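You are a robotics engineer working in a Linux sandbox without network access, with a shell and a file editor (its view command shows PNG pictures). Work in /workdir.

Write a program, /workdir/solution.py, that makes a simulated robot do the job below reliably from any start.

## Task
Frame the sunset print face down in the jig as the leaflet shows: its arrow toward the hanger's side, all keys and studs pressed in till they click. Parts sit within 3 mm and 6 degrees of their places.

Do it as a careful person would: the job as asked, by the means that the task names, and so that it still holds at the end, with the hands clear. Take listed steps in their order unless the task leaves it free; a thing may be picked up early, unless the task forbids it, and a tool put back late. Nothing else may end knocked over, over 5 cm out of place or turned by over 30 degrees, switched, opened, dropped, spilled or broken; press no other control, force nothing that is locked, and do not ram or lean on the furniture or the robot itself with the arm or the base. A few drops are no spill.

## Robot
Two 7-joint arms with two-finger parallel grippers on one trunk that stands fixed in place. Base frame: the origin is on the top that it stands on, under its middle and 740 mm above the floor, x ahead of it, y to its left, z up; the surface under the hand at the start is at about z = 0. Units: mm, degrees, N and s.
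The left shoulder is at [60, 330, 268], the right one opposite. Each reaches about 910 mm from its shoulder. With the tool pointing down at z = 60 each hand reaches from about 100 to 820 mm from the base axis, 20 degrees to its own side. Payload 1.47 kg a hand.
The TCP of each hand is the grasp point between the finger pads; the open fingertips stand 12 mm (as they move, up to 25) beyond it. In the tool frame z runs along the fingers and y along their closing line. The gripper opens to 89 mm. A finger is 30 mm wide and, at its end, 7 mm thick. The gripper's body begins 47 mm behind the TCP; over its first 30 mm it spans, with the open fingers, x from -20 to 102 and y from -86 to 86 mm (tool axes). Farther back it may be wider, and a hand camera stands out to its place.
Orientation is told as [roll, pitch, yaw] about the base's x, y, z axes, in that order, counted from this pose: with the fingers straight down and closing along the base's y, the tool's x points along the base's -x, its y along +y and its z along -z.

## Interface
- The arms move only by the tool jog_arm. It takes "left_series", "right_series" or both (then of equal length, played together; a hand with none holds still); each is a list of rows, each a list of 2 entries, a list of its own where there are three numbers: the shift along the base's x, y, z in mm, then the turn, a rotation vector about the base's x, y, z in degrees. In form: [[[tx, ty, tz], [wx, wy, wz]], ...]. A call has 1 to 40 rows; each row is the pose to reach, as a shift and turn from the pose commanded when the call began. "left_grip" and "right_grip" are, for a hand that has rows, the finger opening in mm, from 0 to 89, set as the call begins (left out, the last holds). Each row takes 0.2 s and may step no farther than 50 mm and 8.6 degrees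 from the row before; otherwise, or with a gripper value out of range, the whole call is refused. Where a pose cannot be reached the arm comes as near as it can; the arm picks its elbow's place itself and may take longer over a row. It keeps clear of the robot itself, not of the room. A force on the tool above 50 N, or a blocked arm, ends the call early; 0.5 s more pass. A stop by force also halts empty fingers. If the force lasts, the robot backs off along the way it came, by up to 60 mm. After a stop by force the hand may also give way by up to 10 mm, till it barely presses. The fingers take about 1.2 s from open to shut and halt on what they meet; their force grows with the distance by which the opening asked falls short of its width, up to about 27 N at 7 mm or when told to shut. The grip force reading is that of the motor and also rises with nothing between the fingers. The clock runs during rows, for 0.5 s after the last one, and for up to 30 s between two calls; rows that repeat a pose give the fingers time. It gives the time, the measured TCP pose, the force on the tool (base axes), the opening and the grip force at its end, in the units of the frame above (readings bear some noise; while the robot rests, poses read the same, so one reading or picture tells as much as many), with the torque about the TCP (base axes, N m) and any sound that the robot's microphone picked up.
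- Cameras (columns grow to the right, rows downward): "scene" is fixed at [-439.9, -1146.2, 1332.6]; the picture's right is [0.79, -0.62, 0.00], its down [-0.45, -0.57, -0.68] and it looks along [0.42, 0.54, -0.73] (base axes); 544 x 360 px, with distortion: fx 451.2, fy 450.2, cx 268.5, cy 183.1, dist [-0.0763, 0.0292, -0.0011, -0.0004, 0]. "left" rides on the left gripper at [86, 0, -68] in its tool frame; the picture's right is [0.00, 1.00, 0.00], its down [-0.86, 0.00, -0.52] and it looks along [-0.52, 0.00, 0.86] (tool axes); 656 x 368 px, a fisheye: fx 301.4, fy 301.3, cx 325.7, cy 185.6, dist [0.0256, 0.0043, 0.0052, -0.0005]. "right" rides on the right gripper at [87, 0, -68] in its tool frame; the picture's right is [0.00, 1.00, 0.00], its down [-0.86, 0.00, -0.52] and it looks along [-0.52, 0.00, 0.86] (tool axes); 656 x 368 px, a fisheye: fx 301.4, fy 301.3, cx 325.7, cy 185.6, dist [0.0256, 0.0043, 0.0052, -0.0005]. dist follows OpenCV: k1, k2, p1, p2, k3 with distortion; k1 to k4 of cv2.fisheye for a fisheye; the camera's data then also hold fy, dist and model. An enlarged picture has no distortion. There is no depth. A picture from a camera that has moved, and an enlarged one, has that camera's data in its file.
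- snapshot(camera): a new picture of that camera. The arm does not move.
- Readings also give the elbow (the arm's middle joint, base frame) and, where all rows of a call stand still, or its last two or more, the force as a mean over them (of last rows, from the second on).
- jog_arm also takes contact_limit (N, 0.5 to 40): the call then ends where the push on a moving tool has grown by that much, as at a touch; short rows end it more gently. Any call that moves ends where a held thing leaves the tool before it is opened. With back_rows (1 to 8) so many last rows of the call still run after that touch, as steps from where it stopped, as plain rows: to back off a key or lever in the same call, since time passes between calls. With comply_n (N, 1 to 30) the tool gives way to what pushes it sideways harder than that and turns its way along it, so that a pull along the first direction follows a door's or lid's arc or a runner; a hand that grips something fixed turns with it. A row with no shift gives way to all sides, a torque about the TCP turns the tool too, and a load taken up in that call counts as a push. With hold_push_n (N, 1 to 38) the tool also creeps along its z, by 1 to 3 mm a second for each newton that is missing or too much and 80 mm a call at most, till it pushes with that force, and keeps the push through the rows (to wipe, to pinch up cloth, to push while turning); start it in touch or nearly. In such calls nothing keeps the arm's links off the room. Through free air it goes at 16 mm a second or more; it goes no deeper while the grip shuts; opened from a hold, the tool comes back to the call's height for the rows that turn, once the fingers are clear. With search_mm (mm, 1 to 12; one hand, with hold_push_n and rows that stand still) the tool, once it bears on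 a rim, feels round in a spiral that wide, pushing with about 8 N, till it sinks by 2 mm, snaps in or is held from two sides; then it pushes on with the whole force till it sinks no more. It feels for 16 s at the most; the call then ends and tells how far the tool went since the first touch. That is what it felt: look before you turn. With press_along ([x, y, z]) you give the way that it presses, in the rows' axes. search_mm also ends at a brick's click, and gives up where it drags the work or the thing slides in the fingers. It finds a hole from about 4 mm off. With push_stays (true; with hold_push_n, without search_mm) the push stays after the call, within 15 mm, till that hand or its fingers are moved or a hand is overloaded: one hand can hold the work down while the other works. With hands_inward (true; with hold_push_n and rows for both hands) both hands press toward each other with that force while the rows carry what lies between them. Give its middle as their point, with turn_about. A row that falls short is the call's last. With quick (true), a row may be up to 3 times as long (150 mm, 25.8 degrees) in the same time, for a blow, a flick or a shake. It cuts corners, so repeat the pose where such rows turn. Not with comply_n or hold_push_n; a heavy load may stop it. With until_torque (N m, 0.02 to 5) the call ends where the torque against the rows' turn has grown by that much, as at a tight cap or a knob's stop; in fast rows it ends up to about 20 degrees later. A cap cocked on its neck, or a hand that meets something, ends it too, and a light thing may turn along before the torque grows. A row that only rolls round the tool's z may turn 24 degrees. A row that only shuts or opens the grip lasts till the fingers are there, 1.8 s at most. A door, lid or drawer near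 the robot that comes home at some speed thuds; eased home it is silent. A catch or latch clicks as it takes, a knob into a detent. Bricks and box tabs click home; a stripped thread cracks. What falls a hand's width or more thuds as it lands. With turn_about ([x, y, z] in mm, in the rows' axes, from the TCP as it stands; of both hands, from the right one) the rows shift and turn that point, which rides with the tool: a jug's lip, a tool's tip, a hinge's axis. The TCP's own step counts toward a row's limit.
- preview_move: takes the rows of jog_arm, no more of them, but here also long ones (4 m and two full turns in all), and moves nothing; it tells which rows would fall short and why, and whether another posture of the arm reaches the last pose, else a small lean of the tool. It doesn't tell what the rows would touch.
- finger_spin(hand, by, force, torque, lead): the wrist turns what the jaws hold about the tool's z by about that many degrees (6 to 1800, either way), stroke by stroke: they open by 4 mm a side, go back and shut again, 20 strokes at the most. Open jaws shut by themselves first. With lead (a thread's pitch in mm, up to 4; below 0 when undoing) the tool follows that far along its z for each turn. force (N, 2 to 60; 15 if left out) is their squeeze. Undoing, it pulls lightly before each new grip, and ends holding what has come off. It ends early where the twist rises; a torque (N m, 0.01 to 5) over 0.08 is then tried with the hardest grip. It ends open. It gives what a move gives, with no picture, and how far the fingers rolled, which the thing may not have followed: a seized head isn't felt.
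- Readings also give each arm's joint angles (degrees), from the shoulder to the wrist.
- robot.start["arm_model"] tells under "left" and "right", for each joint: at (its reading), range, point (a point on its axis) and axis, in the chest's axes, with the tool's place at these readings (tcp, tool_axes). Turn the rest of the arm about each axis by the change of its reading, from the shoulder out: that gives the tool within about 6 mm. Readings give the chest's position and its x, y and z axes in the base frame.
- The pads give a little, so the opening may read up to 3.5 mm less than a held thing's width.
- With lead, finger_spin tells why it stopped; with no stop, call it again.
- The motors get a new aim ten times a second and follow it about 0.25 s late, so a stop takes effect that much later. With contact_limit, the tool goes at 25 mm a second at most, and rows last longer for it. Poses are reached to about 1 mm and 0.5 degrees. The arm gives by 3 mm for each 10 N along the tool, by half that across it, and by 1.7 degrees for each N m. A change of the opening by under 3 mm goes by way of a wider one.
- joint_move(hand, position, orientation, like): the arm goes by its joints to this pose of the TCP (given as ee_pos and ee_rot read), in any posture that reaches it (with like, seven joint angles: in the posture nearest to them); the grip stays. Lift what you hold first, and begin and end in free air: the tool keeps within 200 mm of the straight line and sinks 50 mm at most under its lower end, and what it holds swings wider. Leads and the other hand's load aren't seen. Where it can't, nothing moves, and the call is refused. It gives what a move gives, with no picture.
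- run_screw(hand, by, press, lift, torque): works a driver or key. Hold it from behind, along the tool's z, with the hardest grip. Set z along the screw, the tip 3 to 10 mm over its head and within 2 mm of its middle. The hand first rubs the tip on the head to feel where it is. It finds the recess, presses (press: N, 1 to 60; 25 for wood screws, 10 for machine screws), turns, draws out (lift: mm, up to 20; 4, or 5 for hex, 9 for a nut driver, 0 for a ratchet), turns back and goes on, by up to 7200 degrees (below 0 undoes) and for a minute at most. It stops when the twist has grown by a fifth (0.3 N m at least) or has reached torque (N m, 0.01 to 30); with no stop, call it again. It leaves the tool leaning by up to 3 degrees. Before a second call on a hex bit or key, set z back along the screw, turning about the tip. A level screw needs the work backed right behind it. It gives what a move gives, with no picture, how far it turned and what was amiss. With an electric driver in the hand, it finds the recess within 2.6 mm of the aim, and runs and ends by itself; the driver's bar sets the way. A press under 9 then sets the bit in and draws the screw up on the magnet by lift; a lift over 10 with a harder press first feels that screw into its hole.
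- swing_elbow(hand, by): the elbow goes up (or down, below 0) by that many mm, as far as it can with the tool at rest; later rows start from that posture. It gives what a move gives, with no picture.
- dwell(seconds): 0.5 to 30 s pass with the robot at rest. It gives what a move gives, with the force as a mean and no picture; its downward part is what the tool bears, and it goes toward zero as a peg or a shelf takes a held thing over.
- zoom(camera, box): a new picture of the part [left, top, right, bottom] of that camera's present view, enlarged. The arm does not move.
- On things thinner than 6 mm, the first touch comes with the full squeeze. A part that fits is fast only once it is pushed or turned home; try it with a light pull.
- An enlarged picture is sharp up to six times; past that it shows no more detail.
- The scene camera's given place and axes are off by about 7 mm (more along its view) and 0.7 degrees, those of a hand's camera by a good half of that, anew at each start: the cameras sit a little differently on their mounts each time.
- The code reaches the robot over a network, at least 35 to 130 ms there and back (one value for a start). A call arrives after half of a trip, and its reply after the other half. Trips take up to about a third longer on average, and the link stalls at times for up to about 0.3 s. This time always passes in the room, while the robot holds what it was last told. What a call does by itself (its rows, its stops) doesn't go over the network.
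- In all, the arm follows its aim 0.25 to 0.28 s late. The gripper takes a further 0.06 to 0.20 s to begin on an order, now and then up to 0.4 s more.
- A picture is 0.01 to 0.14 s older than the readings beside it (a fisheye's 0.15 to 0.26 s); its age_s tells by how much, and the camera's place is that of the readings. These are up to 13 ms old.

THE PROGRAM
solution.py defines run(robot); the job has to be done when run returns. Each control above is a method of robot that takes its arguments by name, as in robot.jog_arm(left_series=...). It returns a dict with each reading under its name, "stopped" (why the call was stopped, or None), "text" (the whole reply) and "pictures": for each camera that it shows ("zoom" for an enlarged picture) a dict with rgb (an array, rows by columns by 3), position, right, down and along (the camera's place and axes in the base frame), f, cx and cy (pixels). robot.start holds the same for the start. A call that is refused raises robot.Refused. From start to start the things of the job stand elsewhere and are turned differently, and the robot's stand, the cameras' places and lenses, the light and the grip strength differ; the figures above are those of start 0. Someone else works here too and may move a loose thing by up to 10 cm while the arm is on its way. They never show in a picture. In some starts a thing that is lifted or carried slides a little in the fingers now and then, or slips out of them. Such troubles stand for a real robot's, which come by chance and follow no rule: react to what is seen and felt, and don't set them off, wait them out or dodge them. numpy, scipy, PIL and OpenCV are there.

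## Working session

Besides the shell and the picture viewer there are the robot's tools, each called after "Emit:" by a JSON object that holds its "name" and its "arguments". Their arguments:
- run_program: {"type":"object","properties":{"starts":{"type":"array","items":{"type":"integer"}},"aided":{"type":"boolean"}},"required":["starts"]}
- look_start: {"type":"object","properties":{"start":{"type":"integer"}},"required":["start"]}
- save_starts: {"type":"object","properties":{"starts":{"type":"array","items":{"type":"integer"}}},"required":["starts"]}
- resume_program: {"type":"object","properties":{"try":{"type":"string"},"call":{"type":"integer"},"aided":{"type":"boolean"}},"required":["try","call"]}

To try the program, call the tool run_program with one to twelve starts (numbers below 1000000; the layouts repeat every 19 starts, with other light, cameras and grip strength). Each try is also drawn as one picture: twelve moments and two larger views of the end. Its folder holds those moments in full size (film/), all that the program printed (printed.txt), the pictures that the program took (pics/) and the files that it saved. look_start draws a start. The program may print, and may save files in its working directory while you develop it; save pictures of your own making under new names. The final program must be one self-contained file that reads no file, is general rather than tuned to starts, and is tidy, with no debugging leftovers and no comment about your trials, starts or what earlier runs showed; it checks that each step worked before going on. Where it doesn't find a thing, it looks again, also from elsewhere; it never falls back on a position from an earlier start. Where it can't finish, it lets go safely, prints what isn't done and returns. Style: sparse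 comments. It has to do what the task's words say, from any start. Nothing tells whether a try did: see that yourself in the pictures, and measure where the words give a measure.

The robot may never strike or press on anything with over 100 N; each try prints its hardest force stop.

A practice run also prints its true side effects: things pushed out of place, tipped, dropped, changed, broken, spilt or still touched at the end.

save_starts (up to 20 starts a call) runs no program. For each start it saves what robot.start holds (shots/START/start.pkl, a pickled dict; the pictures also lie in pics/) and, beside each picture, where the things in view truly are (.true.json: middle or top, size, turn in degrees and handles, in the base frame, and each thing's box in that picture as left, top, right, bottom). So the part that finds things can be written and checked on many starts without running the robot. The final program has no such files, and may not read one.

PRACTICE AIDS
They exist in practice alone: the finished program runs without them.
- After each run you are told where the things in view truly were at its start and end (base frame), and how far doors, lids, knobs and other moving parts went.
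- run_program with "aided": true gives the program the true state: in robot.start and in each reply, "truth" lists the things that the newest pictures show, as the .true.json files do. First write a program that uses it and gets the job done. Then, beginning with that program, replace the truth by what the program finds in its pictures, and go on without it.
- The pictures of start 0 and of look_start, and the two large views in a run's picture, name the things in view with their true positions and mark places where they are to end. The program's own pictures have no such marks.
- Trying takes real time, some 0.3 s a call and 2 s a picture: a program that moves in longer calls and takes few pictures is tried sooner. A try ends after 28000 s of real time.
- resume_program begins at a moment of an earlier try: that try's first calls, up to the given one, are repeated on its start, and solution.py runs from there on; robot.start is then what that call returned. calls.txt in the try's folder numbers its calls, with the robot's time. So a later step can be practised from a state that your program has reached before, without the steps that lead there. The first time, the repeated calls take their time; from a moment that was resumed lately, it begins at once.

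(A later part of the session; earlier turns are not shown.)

```bash
cd /workdir && cat src/c_vision.py src/d_find.py
```

```text
# ---------------------------------------------------------------- fitting shapes to pictures

# Tests on log(R/G) and log(G/B), both counted from the mat's.
COLOURS = {
    "mat": lambda r, y: (abs(r) < 0.04) & (abs(y) < 0.05),
    "white": lambda r, y: (abs(r - 0.08) < 0.045) & (abs(y - 0.02) < 0.05),
    "cream": lambda r, y: (abs(r - 0.11) < 0.045) & (abs(y - 0.13) < 0.055),
    "walnut": lambda r, y: (r > 0.16) & (r < 0.55) & (r - y > 0.03),
    "board": lambda r, y: (abs(r - 0.32) < 0.07) & (abs(r - y - 0.07) < 0.05),
    "brass": lambda r, y: (y - r > 0.19) & (y > 0.3) & (r > 0.04) & (r < 0.6),
    "red": lambda r, y: (r > 0.5) & (r - y > 0.36),
}


class View:
    """An enlarged picture of a hand's camera."""

    def __init__(self, picture, hand):
        self.rgb = cv2.GaussianBlur(np.float32(picture["rgb"]), (0, 0), 0.8)
        self.f, self.centre = picture["f"], np.array([picture["cx"], picture["cy"]])
        self.hand, self.tool, self.blockers = hand, hand.tool, fingers(hand.tool, hand.opening)
        self.tint = -np.diff(np.log(cv2.GaussianBlur(self.rgb, (0, 0), 1.0) + 4), axis=2)
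        self.heeded = np.ones(self.rgb.shape[:2], np.float32)

    @property
    def camera(self):
        return self.tool @ self.hand.mount

    def pixels(self, points, camera=None):
        q = apply(inv(self.camera if camera is None else camera), points)
        return q[..., :2] / np.maximum(q[..., 2:], 1.0) * self.f + self.centre

    def on_level(self, pixels, z):
        flat = (np.asarray(pixels, float) - self.centre) / self.f
        C = self.camera
        rays = flat @ C[:3, :2].T + C[:3, 2]
        return C[:3, 3] + rays * (z - C[2, 3]) / np.minimum(rays[..., 2:], -1e-3)

    def mask(self, colour):
        red, yellow = np.moveaxis(self.tint - self.hand.grey, 2, 0)
        return np.float32(COLOURS[colour](red, yellow))

    def scale(self, point):
        """Pixels per mm at a point."""
        return self.f / max(apply(inv(self.camera), point)[2], 1.0)

    def shows(self, points, others=(), border=4):
        uv = self.pixels(points)
        seen = ((uv > border) & (uv < np.array(self.rgb.shape[1::-1]) - border - 1)).all(1)
        for shape, T in [*others, *self.blockers]:
            back = inv(T)
            seen &= ~shape.hides(apply(back, points), apply(back, self.camera[:3, 3]), 0.3 if shape is FINGER else -0.3)
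        return seen

    def ignoring(self, things):
        """A copy that pays no heed to the edges of these things."""
        view = copy.copy(self)
        view.heeded = self.heeded.copy()
        for shape, T in things + [(MARKS[shape], T) for shape, T in things if shape in MARKS]:
            points, ways = shape.outline(apply(inv(T), self.camera[:3, 3]))
            strokes = points[:, None] + ways[:, None] * [[-shape.spacing], [shape.spacing]]
            for stroke in apply(T, strokes[self.shows(apply(T, points), things)]):
                cv2.polylines(view.heeded, [np.int32(self.pixels(stroke))], False, 0, 3 + int(1.5 * min(self.scale(stroke[0]), 9)))
        return view


def camera_pose(picture):
    T = np.eye(4)
    T[:3] = np.column_stack([picture[k] for k in ("right", "down", "along", "position")])
    return T


def sample(image, uv):
    uv = np.float32(uv)
    return cv2.remap(image, uv[..., 0], uv[..., 1], cv2.INTER_LINEAR, borderMode=cv2.BORDER_REPLICATE)


def find_edges(view, shape, T, reach, others=()):
    """Looks across each seen edge of the shape, up to reach mm, for the picture's edge."""
    points, ways = shape.outline(apply(inv(T), view.camera[:3, 3]))
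    seen = view.shows(apply(T, points), others)
    points, ways = points[seen], ways[seen]
    if not len(points):
        return points, np.zeros((0, 2)), np.zeros(0), np.zeros(0)
    uv = view.pixels(apply(T, points))
    way = unit(view.pixels(apply(T, points + 0.1 * ways)) - uv)
    normal = way[:, ::-1] * (1, -1)
    scale = view.scale(T[:3, 3])
    span = max(2.5, reach * scale)
    steps = np.arange(-int(span) - 2, int(span) + 3, 0.5)
    line = uv[:, None] + normal[:, None] * steps[:, None]
    profile = np.mean([sample(view.rgb, line + way[:, None] * s * max(1.0, 0.3 * scale)) for s in range(-2, 3)], axis=0)
    profile = np.sqrt(profile + 8)
    profile = 2.5 * profile - 1.5 * profile.mean(2, keepdims=True)
    slope = norm(np.gradient(profile, axis=1), axis=2) * 2
    peak = (slope[:, 1:-1] >= slope[:, :-2]) & (slope[:, 1:-1] > slope[:, 2:])
    score = peak * (slope * sample(view.heeded, line))[:, 1:-1] * np.exp(-(steps[1:-1] / span) ** 2)
    rows, best = np.arange(len(uv)), score.argmax(1) + 1
    a, b, c = (slope[rows, best + k] for k in (-1, 0, 1))
    offset = steps[best] + 0.25 * np.clip((a - c) / np.minimum(a - 2 * b + c, -1e-6), -1, 1)
    weight = np.clip((b - 0.03) / 0.15, 0, 1) * (score.max(1) > 0)
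    return points, normal, (uv * normal).sum(1) + offset, weight


def solve(misses, weights, tolerance, prior, x):
    """Robust Gauss-Newton on misses(x), counted in tolerances, beside the plain residuals prior(x)."""
    def slopes(f, value):
        return np.column_stack([(f(x + 1e-3 * e) - value) * 1e3 for e in np.eye(len(x))])

    r, p = misses(x), prior(x)
    J, P = slopes(misses, r), slopes(prior, p)
    step = np.zeros(len(x))
    for _ in range(5):
        w = 0.3 * weights / tolerance ** 2 / (1 + ((r + J @ step) / tolerance) ** 2) ** 2
        step = -np.linalg.solve(J.T @ (J * w[:, None]) + P.T @ P, J.T @ (w * r) + P.T @ p)
    return x + step


LYING = (20, 20, 0.05, 0.05, 0.05, 20)
FREE = (10, 10, 10, 20, 20, 20)


def fit(shape, guess, views, slack=LYING, reach=3.0, others=(), axes=np.eye(3)):
    """Fits a shape's edges to the views. slack: how far it may shift and turn from the guess, about axes.

    Gives the pose and the share of its seen edges that the pictures bear out."""
    x = np.zeros(6)
    share = 0.0
    scales = [v.scale(guess[:3, 3]) for v in views]

    def moved(x):
        return nudged(guess, np.r_[axes @ x[:3], axes @ x[3:]])

    def misses(x):
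        T = moved(x)
        return np.concatenate([(v.pixels(apply(T, p)) * n).sum(1) - d for v, (p, n, d, _) in zip(views, found)])

    for span in np.geomspace(reach, 0.4, 6 if reach > 1 else 3):
        found = [find_edges(v, shape, moved(x), span, others) for v in views]
        weights = np.concatenate([e[3] for e in found])
        if len(weights) < 10:
            return guess, 0.0
        scale = np.concatenate([np.full(len(e[3]), s) for e, s in zip(found, scales)])
        x = solve(misses, weights, np.maximum(1.2, 0.7 * span * scale), lambda x: x / slack, x)
        share = np.mean(weights * (np.abs(misses(x)) < np.maximum(1.0, 0.3 * scale)))
    return moved(x), share


def seek(shape, guesses, views, enough, **options):
    """The best fit from several guesses."""
    best = guesses[0], 0.0
    for guess in guesses:
        best = max(best, fit(shape, guess, views, **options), key=lambda found: found[1])
        if best[1] >= enough:
            break
    return best


def calibrate(hand, jig, views):
    """Finds how the camera sits on the hand, and the jig's pose, from several views of the jig."""
    seen = []
    for view in views:
        offsets = sorted(itertools.product((0, -8, 8), (0, -8, 8), (0, -8, 8, -16, 16)), key=lambda d: norm(d[:2]))
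        guesses = [shifted(jig, view.camera[:3, :3] @ d) for d in offsets]
        seen.append(seek(JIG, guesses, [view], 0.85, slack=(10, 10, 10, 0.7, 0.7, 5), reach=7)[0])

    def misses(x):
        mount, T = hand.mount @ nudged(np.eye(4), x[:6]), nudged(jig, x[6:])
        return np.concatenate([(v.pixels(apply(T, p), v.tool @ mount) * n).sum(1) - d
                               for v, (p, n, d, _) in zip(views, found)])

    x, slack = np.zeros(12), np.array([4, 4, 8, 0.5, 0.5, 0.5, 20, 20, 0.03, 0.02, 0.02, 10])
    found = [find_edges(v, JIG, T, 0.8) for v, T in zip(views, seen)]
    for tolerance in (60, 20, 8, 3, 1.5):
        x = solve(misses, np.concatenate([e[3] for e in found]), tolerance, lambda x: x / slack, x)
    return hand.mount @ nudged(np.eye(4), x[:6]), nudged(jig, x[6:]), np.mean(np.abs(misses(x)) < 1.2)


# ---------------------------------------------------------------- finding things

def patch(colour, z, *outlines):
    """Points on a shape that have a colour."""
    points = []
    for outline in map(np.float32, outlines):
        low, high = outline.min(0), outline.max(0)
        step = max(2.0, np.sqrt(np.prod(high - low) / 1500))
        points += [(x, y, z) for x in np.arange(low[0], high[0], step) for y in np.arange(low[1], high[1], step)
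                   if cv2.pointPolygonTest(outline, (float(x), float(y)), True) > 1]
    return colour, np.array(points, float)


def mirrored(*outlines):
    return [np.array(o) * (x, y) for o in outlines for x in (1, -1) for y in (1, -1)]


PATCHES = {
    JIG: [patch("red", 7, *mirrored(rectangle(105.5, 117.5, 27.5, 67.5), rectangle(77.5, 105.5, 55.5, 67.5)))],
    LONG_RAIL: [patch("walnut", 9, [(-105, -13), (105, -13), (79, 13), (-79, 13)])],
    SHORT_RAIL: [patch("walnut", 9, [(-55, -13), (55, -13), (29, 13), (-29, 13)])],
    MOUNT: [patch("cream", 0, *mirrored(rectangle(0, 78, 17, 28), rectangle(67, 78, 0, 17)))],
    PRINT: [patch("white", 0, rectangle(-78, -46, -28, 28), rectangle(60, 78, -28, 28),
                  rectangle(-20, 60, 12, 28), rectangle(-20, 60, -28, -12)), patch("red", 0, ARROW)],
    BACKING: [patch("board", 0, rectangle(-78, 78, -28, 9), rectangle(-78, -25, 9, 28), rectangle(25, 78, 9, 28)),
              patch("brass", 2, rectangle(-22, 22, 12, 21))],
    PANE: [],
}
CHART = np.dstack(np.meshgrid(np.arange(-40, 700, 2.0), np.arange(-580, 700, 2.0), indexing="ij"))


def learn_grey(hand, views):
    """Takes the bluest large surface ahead of the robot, the mat, as this camera's grey."""
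    points = prism(CHART[110:270:3, 120:460:3].reshape(-1, 2), MAT_TOP)
    tints = np.vstack([sample(v.tint, v.pixels(points)[None])[0][v.shows(points)] for v in views])
    warmth = tints.sum(1)
    hand.grey = np.median(tints[warmth < np.percentile(warmth, 8) + 0.05], axis=0)


class Chart:
    """Views as seen from above on one level."""

    def __init__(self, views, z, others):
        points = np.dstack([CHART, np.full(CHART.shape[:2], z)])
        coarse = points[::3, ::3]
        self.views, self.pixels = views, [view.pixels(points) for view in views]
        seen = [np.float32(view.shows(coarse.reshape(-1, 3), others)).reshape(coarse.shape[:2]) for view in views]
        self.seen = np.array([cv2.resize(s, CHART.shape[1::-1]) > 0.99 for s in seen])

    def of(self, image_of):
        images = [sample(image_of(view), uv) for view, uv in zip(self.views, self.pixels)]
        return np.float32((self.seen * images).sum(0) / np.maximum(self.seen.sum(0), 1))


def stamp(points, yaw, half):
    image = np.zeros((2 * half + 1,) * 2, np.float32)
    cells = np.round(apply(pose(yaw=yaw), points)[:, :2] / 2).astype(int) + half
    image[cells[:, 0], cells[:, 1]] = 1
    return image


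def best_spots(score_at, yaws, count, z):
    scores = [score_at(yaw) for yaw in yaws]
    top, which = np.max(scores, axis=0), np.argmax(scores, axis=0)
    spots = []
    for _ in range(count):
        i, j = np.unravel_index(top.argmax(), top.shape)
        if top[i, j] > 0.15:
            spots.append(pose((*CHART[i, j], z), yaws[which[i, j]]))
        cv2.circle(top, (int(j), int(i)), 10, -1, -1)
    return spots


def colour_spots(shape, chart, z, count):
    """Poses at which the colours look most like the shape."""
    maps = [chart.of(lambda view, c=colour: view.mask(c)) for colour, _ in PATCHES[shape]]

    def score_at(yaw):
        score = 0
        for colours, (_, points) in zip(maps, PATCHES[shape]):
            inside = cv2.morphologyEx(stamp(points, yaw, int(shape.radius / 2) + 8), cv2.MORPH_CLOSE, np.ones((2, 2)))
            ring = cv2.dilate(inside, np.ones((13, 13))) - cv2.dilate(inside, np.ones((7, 7)))
            kernel = (inside / inside.sum() - 0.6 * ring / ring.sum()) / len(maps)
            score = score + cv2.filter2D(colours, -1, kernel, borderType=cv2.BORDER_CONSTANT)
        return score

    return best_spots(score_at, range(0, 360, 4), count, z)


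def outline_spots(shape, chart, z, count):
    """Poses at which faint lines run along all four sides of a clear sheet."""
    def lines(view):
        level = np.log(view.rgb.mean(2) + 8)
        return cv2.dilate(np.clip((norm(np.gradient(level), axis=0) - 0.008) / 0.015, 0, 1) * view.heeded, np.ones((3, 3)))

    marked = chart.of(lines)
    marked -= cv2.blur(marked, (9, 9))

    def score_at(yaw):
        sides = [stamp(along([edge], 1.0)[0], yaw, int(shape.radius / 2) + 2) for edge in shape.edges[:4]]
        scores = [cv2.filter2D(marked, -1, side / side.sum(), borderType=cv2.BORDER_CONSTANT) for side in sides]
        return np.mean(scores, axis=0) + np.minimum(scores[0], scores[2])

    return best_spots(score_at, range(0, 180, 2), count, z)


def find_mat(views):
    grey = Chart(views, MAT_TOP, [(STAND, pose())]).of(lambda view: view.mask("mat")) > 0.5
    grey = cv2.morphologyEx(cv2.morphologyEx(np.uint8(grey), cv2.MORPH_CLOSE, np.ones((3, 3))), cv2.MORPH_OPEN, np.ones((5, 5)))
    blobs = sorted(cv2.findContours(grey, cv2.RETR_EXTERNAL, cv2.CHAIN_APPROX_NONE)[0], key=cv2.contourArea)
    if not blobs:
        raise Trouble("the mat was not seen")
    corners = cv2.boxPoints(cv2.minAreaRect(np.float32(CHART[blobs[-1][:, 0, 1], blobs[-1][:, 0, 0]])))
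    T = pose((*corners.mean(0), 0), (heading(corners[1] - corners[0]) + 45) % 90 - 45)
    spare = (175, 350) - apply(inv(T), prism(corners, 0)).max(0)[:2]
    T, share = seek(MAT, [T] + [T @ pose((*spare * corner, 0)) for corner in CORNERS], views, 0.6, reach=12)
    if share < 0.2:
        raise Trouble("the mat was not seen")
    return T


def find_jig(views, others):
    for guess in colour_spots(JIG, Chart(views, JIG_TOP + 7, others), JIG_TOP, 3):
        T, share = fit(JIG, guess, views, reach=6, others=others)
        if share > 0.2 and coloured(JIG, T, views) > 0.5:
            return T
    raise Trouble("the jig was not seen")


def coloured(shape, T, views, others=()):
    """The share of the shape's seen surface that has its colour."""
    shares = [1.0]
    for colour, points in PATCHES[shape]:
        points = apply(T, points[::3])
        hits = np.concatenate([sample(v.mask(colour), v.pixels(points)[None])[0][v.shows(points, others)] for v in views])
        shares.append(hits.mean() if len(hits) > 5 else 0.0)
    return min(shares)


def silhouette(view, things, corner, size, zoom=1.0):
    image = np.zeros(size, np.uint8)
    for shape, T in things:
        for solid in shape.solids:
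            uv = np.clip((view.pixels(apply(T, solid.corners)) - corner) * zoom, -3000, 3000)
            cv2.fillConvexPoly(image, cv2.convexHull(np.int32(uv * 16)), 1, shift=4)
    return image > 0


class Glint:
    """The brass that one view shows round a point."""

    def __init__(self, view, point):
        self.view = view
        self.zoom = 2.5 / view.scale(point)
        self.corner = view.pixels(point) - 60 / self.zoom
        uv = np.dstack(np.meshgrid(np.arange(120), np.arange(120))) / self.zoom + self.corner
        self.open = ~self.drawn(view.blockers) & ((uv > 0) & (uv < np.array(view.rgb.shape[1::-1]) - 1)).all(2)
        brass = cv2.morphologyEx(np.uint8(sample(view.mask("brass"), uv) > 0.5), cv2.MORPH_OPEN, np.ones((2, 2)))
        blobs = cv2.findContours(brass, cv2.RETR_EXTERNAL, cv2.CHAIN_APPROX_SIMPLE)[0]
        blobs = [b for b in blobs if cv2.pointPolygonTest(b, (60, 60), True) > -20]
        self.brass = (cv2.drawContours(brass * 0, blobs, -1, 1, -1) > 0) & self.open

    def drawn(self, things):
        return silhouette(self.view, things, self.corner, (120, 120), self.zoom)

    def overlap(self, shape, T):
        drawn = self.drawn([(shape, T)]) & self.open
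        return (drawn & self.brass).sum() / max((drawn | self.brass).sum(), 1)

    def offset(self, shape, T):
        """Pixels from the shape's silhouette to the brass."""
        drawn = self.drawn([(shape, T)]) & self.open
        if not drawn.any() or not self.brass.any():
            return np.zeros(2)
        return (np.argwhere(self.brass).mean(0) - np.argwhere(drawn).mean(0))[::-1] / self.zoom

    def centred(self, shape, T):
        uv = self.view.pixels(T[:3, 3]) + self.offset(shape, T)
        return shifted(T, self.view.on_level(uv, T[2, 3]) - T[:3, 3])


def brass_spots(view):
    """Pixels in the middle of brass blobs of about a key's or stud's size."""
    brass = cv2.morphologyEx(np.uint8(view.mask("brass")), cv2.MORPH_OPEN, np.ones((3, 3)))
    spots = []
    for blob in cv2.findContours(brass, cv2.RETR_EXTERNAL, cv2.CHAIN_APPROX_NONE)[0]:
        inside = np.float32(np.argwhere(cv2.drawContours(brass * 0, [blob], -1, 1, -1))[:, ::-1])
        area = len(inside) / view.scale(view.on_level(inside.mean(0), 15)) ** 2
        if blob.min() < 2 or (blob.max((0, 1)) > np.array(brass.shape[::-1]) - 3).any():
            continue
        if 120 < area < 680:
            spots.append(inside.mean(0))
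        elif 680 <= area < 1300:
            side = (inside - inside.mean(0)) @ np.linalg.eigh(np.cov(inside.T))[1][:, 1] > 0
            spots += [inside[side].mean(0), inside[~side].mean(0)]
    return spots


RESTING = ([(KEY, pose(yaw=a, pitch=p, roll=r)) for a in range(0, 180, 15) for p, r in ((0, 0), (0, 90), (90, 0))]
           + [(STUD, pose()), (STUD, pose(pitch=180))] + [(STUD, pose(yaw=a, pitch=90)) for a in range(0, 360, 20)])
LEANING = ([(KEY, pose(yaw=a, pitch=p, roll=r)) for a in range(0, 180, 20) for p in (-40, -20, 0, 20, 40)
            for r in range(-80, 100, 20)]
           + [(STUD, pose(yaw=a, pitch=p)) for a in range(0, 360, 24) for p in (25, 50, 70, 115, 145)])


def resting_on(shape, T, z):
    return raised(T, z - apply(T, shape.corners)[:, 2].min())


def fit_brass(shape, guess, glints, slack, others=(), reach=1.5):
    """Fits a key or stud; the score counts both its edges and its silhouette."""
    T, share = fit(shape, guess, [g.view for g in glints], slack, reach, others)
    overlap = np.mean([g.overlap(shape, T) for g in glints])
    return 0.5 * share + 0.5 * np.clip((overlap - 0.65) / 0.28, -1, 1), shape, T


def identify_brass(view, uv, views, ground, others=()):
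    """Score, shape and pose of the key or stud at a pixel. ground gives the height of what lies under a point."""
    floor = ground(view.on_level(uv, 15))
    floor = ground(view.on_level(uv, floor + 9))
    point = view.on_level(uv, floor + 9)
    floors = {round(float(ground(point + (x, y, 0)))) for x in (-14, 0, 14) for y in (-14, 0, 14)}
    views = [view] + [v for v in views if v is not view and v.shows(point + block(-9, 9, -9, 9, 0, 5), others).all()]
    glints = [Glint(v, point) for v in views[:3]]

    def best(guesses, count, slack):
        guesses = [(shape, glints[0].centred(shape, T)) for shape, T in guesses]
        guesses.sort(key=lambda g: -sum(glint.overlap(*g) for glint in glints))
        return max((fit_brass(*g, glints, slack, others) for g in guesses[:count]), key=lambda f: f[0])

    found = best([(s, resting_on(s, shifted(T, point), z)) for s, T in RESTING for z in floors], 5, LYING)
    if found[0] < (0.85 if len(floors) > 1 else 0.6):
        leaning = best([(s, resting_on(s, shifted(T, point), min(floors))) for s, T in LEANING], 8, (5, 5, 2, 15, 15, 15))
        if leaning[0] > found[0] + 0.08:
            return leaning
    return found
```

```bash
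cd /workdir && cat src/e_hand.py src/f_bench.py
```

```text
# ---------------------------------------------------------------- the hands

PLAIN = [40, -45, -35, 126, -25, 95, 25]  # a posture from which an arm can fold up close to its base


class Hand:
    def __init__(self, robot, side):
        self.robot, self.side, self.sign = robot, side, 1 if side == "left" else -1
        self.shoulder = np.array([60.0, 330 * self.sign, 0])
        self.clicked = False
        self.read(robot.start)
        self.aim, self.asked = self.tool, self.opening
        self.lens = robot.start["pictures"][side]
        self.mount = inv(self.tool) @ camera_pose(self.lens)
        self.grey = None

    def read(self, reply):
        roll, pitch, yaw = reply[f"{self.side}_ee_rot"]
        self.tool = pose(reply[f"{self.side}_ee_pos"], yaw, pitch, roll) @ DOWN
        self.opening, self.force = reply[f"{self.side}_opening"], np.array(reply[f"{self.side}_force"])
        joints = reply[f"{self.side}_joint angles"]
        self.wrist, self.elbow = self.sign * joints[6], reply[f"{self.side}_elbow"][2]
        self.askew = max(abs(joints[2] - PLAIN[2]), abs(joints[0]) - 60, abs(joints[4]) - 60)
        self.text = reply["text"]
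        self.clicked |= "heard" in self.text and ("snap" in self.text or "click" in self.text)

    def rows(self, poses):
        rows, turn = [], np.zeros(3)
        for step in (between(self.aim, T) for T in poses):
            turn = min(step[3:], step[3:] - 360 * unit(step[3:]), key=lambda v, last=turn: norm(v - last))
            rows.append([step[:3].tolist(), turn.tolist()])
        return rows

    def play(self, poses, grip=None, **options):
        """Runs through the poses and tells whether the hand came to the last one."""
        if grip is not None and grip != self.asked:
            options[f"{self.side}_grip"] = self.asked = float(grip)
        while poses:
            part = list(itertools.takewhile(lambda T: norm(between(self.aim, T)[3:]) < 150, poses[:40]))
            reply = self.robot.jog_arm(**{f"{self.side}_series": self.rows(part)}, **options)
            self.read(reply)
            move = between(self.aim, part[-1])[:3]
            self.aim, poses = part[-1], poses[len(part):]
            options.pop(f"{self.side}_grip", None)
            miss = between(self.aim, self.tool)
            if "row's line" in self.text:
                self.aim = shifted(self.aim, unit(move) * (unit(move) @ miss[:3]))
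                return False
            if reply["stopped"] or norm(miss) > 7:
                self.aim = self.tool
                if "left the tool" in self.text:
                    raise Slip("a part slipped out of the fingers")
                return False
        return True

    def learn(self, gain):
        """Takes part of what the resting hand is off by as a lasting offset of its aim."""
        miss = between(self.aim, self.tool)
        self.aim = nudged(self.aim, np.r_[gain * miss[:3], (norm(miss[3:]) > 0.55) * 0.7 * miss[3:]])

    def twist(self, T):
        """How far the wrist is turned from the middle of its range at a pose."""
        return wrap(tool_angles(T)[0] - heading(T[:3, 3] - self.shoulder) - 180)

    def strain(self, T):
        """How awkward a pose near the table is for this arm."""
        wrist = apply(T, WRIST)
        own, other = (norm((wrist - self.shoulder * (1, side, 1))[:2]) for side in (1, -1))
        stretch = np.hypot(own - 76, wrist[2] - 268)
        if own < 165 or stretch > 600 or other < 125 or abs(self.twist(T)) > 168:
            return np.inf
        return max(0, 215 - own, 185 - other) / 9 + max(0, stretch - 480) / 45 + (self.twist(T) / 125) ** 4

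    def way(self, A, B, step=42.0):
        """Poses from A to B that keep off the arm's own base and within the wrist's range."""
        ends = np.array([T[:3, 3] - self.shoulder for T in (A, B)])
        angles = np.array([[self.twist(T), *tool_angles(T)[1:]] for T in (A, B)])
        if A is self.aim:
            angles[0, 0] = self.wrist + wrap(angles[0, 0] - self.wrist)
        nearest = min(230, *norm(ends[:, :2], axis=1))
        for count in itertools.count(1 + int(max(norm(ends[1] - ends[0]) / step, norm(between(A, B)[3:]) / 8))):
            poses = [A]
            for t in np.arange(1, count + 1) / count:
                p, (twist, pitch, roll) = (1 - t, t) @ ends, (1 - t, t) @ angles
                p[:2] *= max(1.0, nearest / norm(p[:2]))
                poses.append(pose(p + self.shoulder, twist + heading(p) + 180, pitch, roll) @ DOWN)
            steps = np.array([between(*pair) for pair in zip(poses, poses[1:])])
            if norm(steps[:, :3], axis=1).max() < 49 and norm(steps[:, 3:], axis=1).max() < 8:
                return poses[1:]

    def legs(self, stops, step=42.0):
        return [self.way(*pair, step) for pair in zip([self.aim, *stops], stops)]

    def reaches(self, stops):
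        poses = [T for leg in self.legs(stops) for T in leg[::-4][::-1]]
        try:
            reply = self.robot.preview_move(**{f"{self.side}_series": self.rows(poses)})
        except self.robot.Refused:
            return False
        return "fall short" not in reply["text"]

    def go(self, *stops, grip=None, step=42.0, rest=2):
        poses = [T for leg in self.legs(stops, step) for T in leg + leg[-1:]][:-1]
        last = between(stops[-1], ([self.aim] + poses)[-2])
        poses[-1:] = [nudged(stops[-1], last * share) for share in (0.3, 0.08, 0.02)[:3 * rest]] + [stops[-1]] * (1 + rest)
        if not self.play(poses, grip):
            raise Trouble(f"the {self.side} hand was held up on its way")

    def unwind(self, stops):
        """Goes by the stops to free air and takes a plain posture there."""
        self.play([T for leg in self.legs(stops) for T in leg])
        if self.tool[2, 3] > stops[-1][2, 3] - 80:
            self.read(self.robot.joint_move(hand=self.side, position=stops[-1][:3, 3].tolist(),
                                            orientation=tool_angles(stops[-1])[::-1].tolist(), like=PLAIN))
            self.aim = self.tool

    def lift_elbow(self):
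        if self.elbow < 420:
            self.read(self.robot.swing_elbow(hand=self.side, by=520 - self.elbow))

    def line(self, target, step):
        move = between(self.aim, target)
        count = 1 + int(max(norm(move[:3]) / step, norm(move[3:]) / 5))
        return [nudged(self.aim, move * k / count) for k in range(1, count + 1)]

    def settle(self, target, tolerance=0.4):
        """Corrects the hand's place in free air till it reads within the tolerance."""
        for attempt in range(12):
            if not self.play(self.line(target, 5)):
                raise Trouble(f"the {self.side} hand was held up")
            if norm(between(self.tool, target)[:3] * (1, 1, 0.4)) < tolerance + 0.025 * attempt:
                return
            self.learn(0.35)

    def rise(self, height):
        self.play(self.line(raised(self.aim, 6), 4) + [raised(self.aim, z) for z in np.linspace(12, height, 3)] + [raised(self.aim, height)])
        if norm(between(self.aim, self.tool)) > 2.5:
            self.learn(1.0)

    def feel(self, target, limit, step=3.0):
        """Goes straight to a pose and tells whether it came there without a touch."""
        return self.play(self.line(target, step), contact_limit=limit)

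    def grip(self, opening):
        self.play([self.aim], opening)

    def zoom(self, box):
        picture = self.robot.zoom(camera=self.side, box=[int(v) for v in box])["pictures"]["zoom"]
        return View(picture, self)

    def look(self, points):
        """A picture that takes in the points as far as it can."""
        q = apply(inv(self.tool @ self.mount), points)
        angle = np.arctan2(norm(q[:, :2], axis=1), q[:, 2])[:, None]
        uv = unit(q[:, :2]) * angle * (1 + self.lens["dist"][0] * angle ** 2) * self.lens["f"] + (self.lens["cx"], self.lens["cy"])
        size = np.array(self.lens["rgb"].shape[1::-1])
        half = int(np.clip(np.ptp(uv, axis=0).max() / 2 + 6, 30, size[1] / 2))
        middle = np.int32(np.clip((uv.min(0) + uv.max(0)) / 2, half, size - half))
        return self.zoom([*(middle - half), *(middle + half)])

    def viewpoint(self, point, distance, twist, pitch=0.0):
        T = pose(yaw=heading(point - self.shoulder) + 180 + twist, pitch=pitch) @ DOWN
        return shifted(T, point - apply(T, self.mount[:3, 3] + distance * unit(np.array([-0.4, 0, 1]))))


# ---------------------------------------------------------------- what lies where

class Relief:
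    """The heights of things over the table, in cells of 1 mm."""
    CORNER, SIZE = np.array([-300, -850]), np.array([1200, 1700])

    def __init__(self, things):
        self.sharp = np.zeros(self.SIZE, np.float32)
        for shape, T in things:
            for solid in shape.solids:
                rim = self.cells(apply(T, solid.corners))
                low = rim.min(0)
                inside = np.zeros(np.ptp(rim, axis=0) + 1, np.uint8)
                cells = np.argwhere(cv2.fillConvexPoly(inside, cv2.convexHull((rim - low)[:, ::-1].copy()), 1)) + low
                planes = solid.planes @ inv(T)
                planes = planes[planes[:, 2] > 0.2]
                top = (-((cells + self.CORNER) @ planes[:, :2].T + planes[:, 3]) / planes[:, 2]).min(1)
                self.sharp[tuple(cells.T)] = np.maximum(self.sharp[tuple(cells.T)], top)
        self.wide = cv2.dilate(self.sharp, cv2.getStructuringElement(cv2.MORPH_ELLIPSE, (5, 5)))

    def cells(self, points):
        return np.int32(np.clip(points[..., :2] - self.CORNER + 0.5, 0, self.SIZE - 1))

    def height(self, points):
        return self.sharp[tuple(np.moveaxis(self.cells(points), -1, 0))]

    def lift(self, points):
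        """How far a cloud of points has to rise to be clear of everything."""
        return (self.wide[tuple(np.moveaxis(self.cells(points), -1, 0))] - points[..., 2]).max(-1)

    def rest(self, shape, T):
        """How a rail or sheet comes to lie at the place and heading of T."""
        sole = SOLES[shape]
        flat = pose(apply(T, sole[0] * (0, 0, 1)) * (1, 1, 0), heading(T[:3, 0]))
        plane = np.column_stack([sole[:, :2], np.ones(len(sole))])
        a, b, z = linprog((0, 0, 1), -plane, -self.height(apply(flat, sole)), bounds=[(-1, 1), (-1, 1), (0, None)]).x
        return flat @ pose((0, 0, z - sole[0, 2] * norm((a, b, 1))), 0, *np.degrees(np.arctan((-a, b))))


SOLES = {shape: patch(None, shape.corners[:, 2].min(), cv2.convexHull(np.float32(shape.corners[:, :2]))[:, 0])[1]
         for shape in RAILS + SHEETS}


class Thing:
    def __init__(self, shape, T, sure=True):
        self.shape, self.T, self.sure = shape, T, sure
        self.failures = 0

    @property
    def place(self):
        return self.T[:3, 3]


def showing(views, shape, T, others, least=0.3):
    """The three views that show the most of a thing."""
    if shape in SOLES:
        points = apply(T, prism(SOLES[shape][::9, :2], shape.corners[:, 2].max()))
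    else:
        points = T[:3, 3] + prism(circle(0, 0, 13, 8), 7)
    shares = [view.shows(points, others).mean() for view in views]
    return [views[k] for k in np.argsort(shares)[::-1][:3] if shares[k] > least]


def locate(shape, guess, views, relief, others):
    """Score and pose of a rail or sheet that lies about where guessed."""
    views = showing(views, shape, relief.rest(shape, guess), others)
    if not views:
        return 0.0, guess
    offsets = [(0, y, 0) for y in (0, 3, -3, 6, -6, 9, -9)] + [(8, 0, 0), (-8, 0, 0)]
    T, _ = seek(shape, [relief.rest(shape, guess @ pose(d)) for d in offsets], views, 0.7, reach=5, others=others)
    free, free_share = fit(shape, T, views, FREE, 4, others)
    T, share = fit(shape, relief.rest(shape, T), views, others=others)
    if free_share > share + (-0.02 if tilt(T) > 1 else 0.15 if share < 0.55 else 1):
        T, share = free, free_share
    return share * min(1.0, coloured(shape, T, views, others) / 0.7), T


def recheck(thing, views, others):
    """Score and pose of a thing that should still lie as it did."""
    slack = (*LYING[:5], 0.05) if thing.shape is STUD and abs(thing.T[2, 2]) > 0.99 else LYING
    if thing.shape in SOLES:
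        T, share = fit(thing.shape, thing.T, views, slack, others=others)
        return share * min(1.0, coloured(thing.shape, T, views, others) / 0.6), T
    score, _, T = fit_brass(thing.shape, thing.T, [Glint(view, thing.place) for view in views], slack, others, 2.5)
    return score, T


class Bench:
    """What is known of the mat, the jig, the parts fitted in it and the loose ones."""

    def __init__(self, views):
        self.mat, self.fitted, self.loose = find_mat(views), [], []
        self.jig = self.mat @ pose(yaw=-90)
        self.find_jig(views)

    def tall(self):
        return [(STAND, pose()), (LEAFLET, self.mat)]

    def parts(self, without=None):
        return ([(shape, self.jig @ slot) for shape, slot in self.fitted]
                + [(thing.shape, thing.T) for thing in self.loose if thing is not without])

    def things(self, without=None):
        return [*self.tall(), (MAT, self.mat), (JIG, self.jig), *self.parts(without)]

    def opaque(self, without=None):
        return [(shape, T) for shape, T in self.things(without) if shape is not PANE]

    def open_slots(self, shape):
        return [slot for slot in SLOTS[shape] if not any(slot is taken for _, taken in self.fitted)]

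    def lying(self, shape):
        return [thing for thing in self.loose if thing.shape is shape]

    def find_jig(self, views):
        T = find_jig(views, self.tall())
        self.jig = T if T[:3, 0] @ self.jig[:3, 0] > 0 else T @ pose(yaw=180)

    def find_flat(self, shape, views):
        """Rails or sheets of a kind that the views show, the likeliest first."""
        def guesses():
            if shape in SHEETS:
                yield from (self.mat @ rest for rest in RESTS)
            z = 25 if shape in RAILS else 14
            chart = Chart(views, z, self.tall())
            yield from outline_spots(shape, chart, z, 10) if shape is PANE else colour_spots(shape, chart, z, 10)

        def known(T):
            alike = RAILS if shape in RAILS else SHEETS
            return any(other in alike and other.gap(apply(inv(place), [T[:3, 3]]) * (1, 1, 0))[0] < 1
                       and abs(T[:3, 0] @ place[:3, 0]) > 0.995 and abs(apply(inv(place), T[:3, 3])[1]) < 8
                       for other, place in self.things())

        for guess in guesses():
            if not known(guess):
                score, T = locate(shape, guess, views, Relief(self.things()), self.opaque())
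                if score > 0.45 and not known(T):
                    yield Thing(shape, T, tilt(T) < 1)

    def find_brass(self, views):
        """Keys and studs that the views show."""
        relief = Relief(self.things())
        spots = [(view, uv) for view in views for uv in brass_spots(view)]
        for view, uv in sorted(spots, key=lambda spot: norm(spot[0].on_level(spot[1], 15) - spot[0].camera[:3, 3])):
            golden = [(shape, T) for shape, T in self.things() if shape in (KEY, STUD, LEAFLET)]
            golden += [(HANGER, T) for shape, T in self.things() if shape is BACKING]
            point, eye = view.on_level(uv, 0), view.camera[:3, 3]
            if norm(point) < 850 and not any(shape.hides(apply(inv(T), [point]), apply(inv(T), eye), 3) for shape, T in golden):
                score, shape, T = identify_brass(view, uv, views, relief.height, self.opaque())
                if score > 0.35:
                    yield Thing(shape, T, tilt(T) < 1 and abs(apply(T, shape.corners)[:, 2].min() - relief.height(T[:3, 3])) < 2)

    def review(self, views, held=None):
        """Forgets the loose parts that the views show to be gone, and looks for all that are missing."""
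        for thing in list(self.loose):
            seen = showing(views, thing.shape, thing.T, self.opaque(thing), 0.7)
            if seen:
                score, T = recheck(thing, seen, self.opaque(thing))
                if score < 0.4 or norm(between(thing.T, T)[:3]) > 2:
                    self.loose.remove(thing)
        missing = {shape: len(self.open_slots(shape)) - len(self.lying(shape)) - (shape is held) for shape in SLOTS}
        count = len(self.loose)
        for shape in SHEETS[::-1] + RAILS:
            for thing in itertools.islice(self.find_flat(shape, views), max(0, missing[shape])):
                self.loose.append(thing)
        if max(missing[KEY], missing[STUD]) > 0:
            for thing in self.find_brass(views):
                self.loose.append(thing)
        return self.loose[count:]

    def free_spots(self, without):
        """The roomiest places on the mat."""
        relief = Relief(self.things(without))
        room = cv2.distanceTransform(np.uint8(abs(relief.sharp - MAT_TOP) < 1.5), cv2.DIST_L2, 5)
        room = np.minimum(room, cv2.distanceTransform(np.uint8(relief.sharp < 60), cv2.DIST_L2, 5) / 3)
        spots = []
        for _ in range(3):
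            i, j = np.unravel_index(room.argmax(), room.shape)
            spots.append((*(relief.CORNER + (i, j)), 0))
            cv2.circle(room, (int(j), int(i)), 60, 0, -1)
        return spots
```

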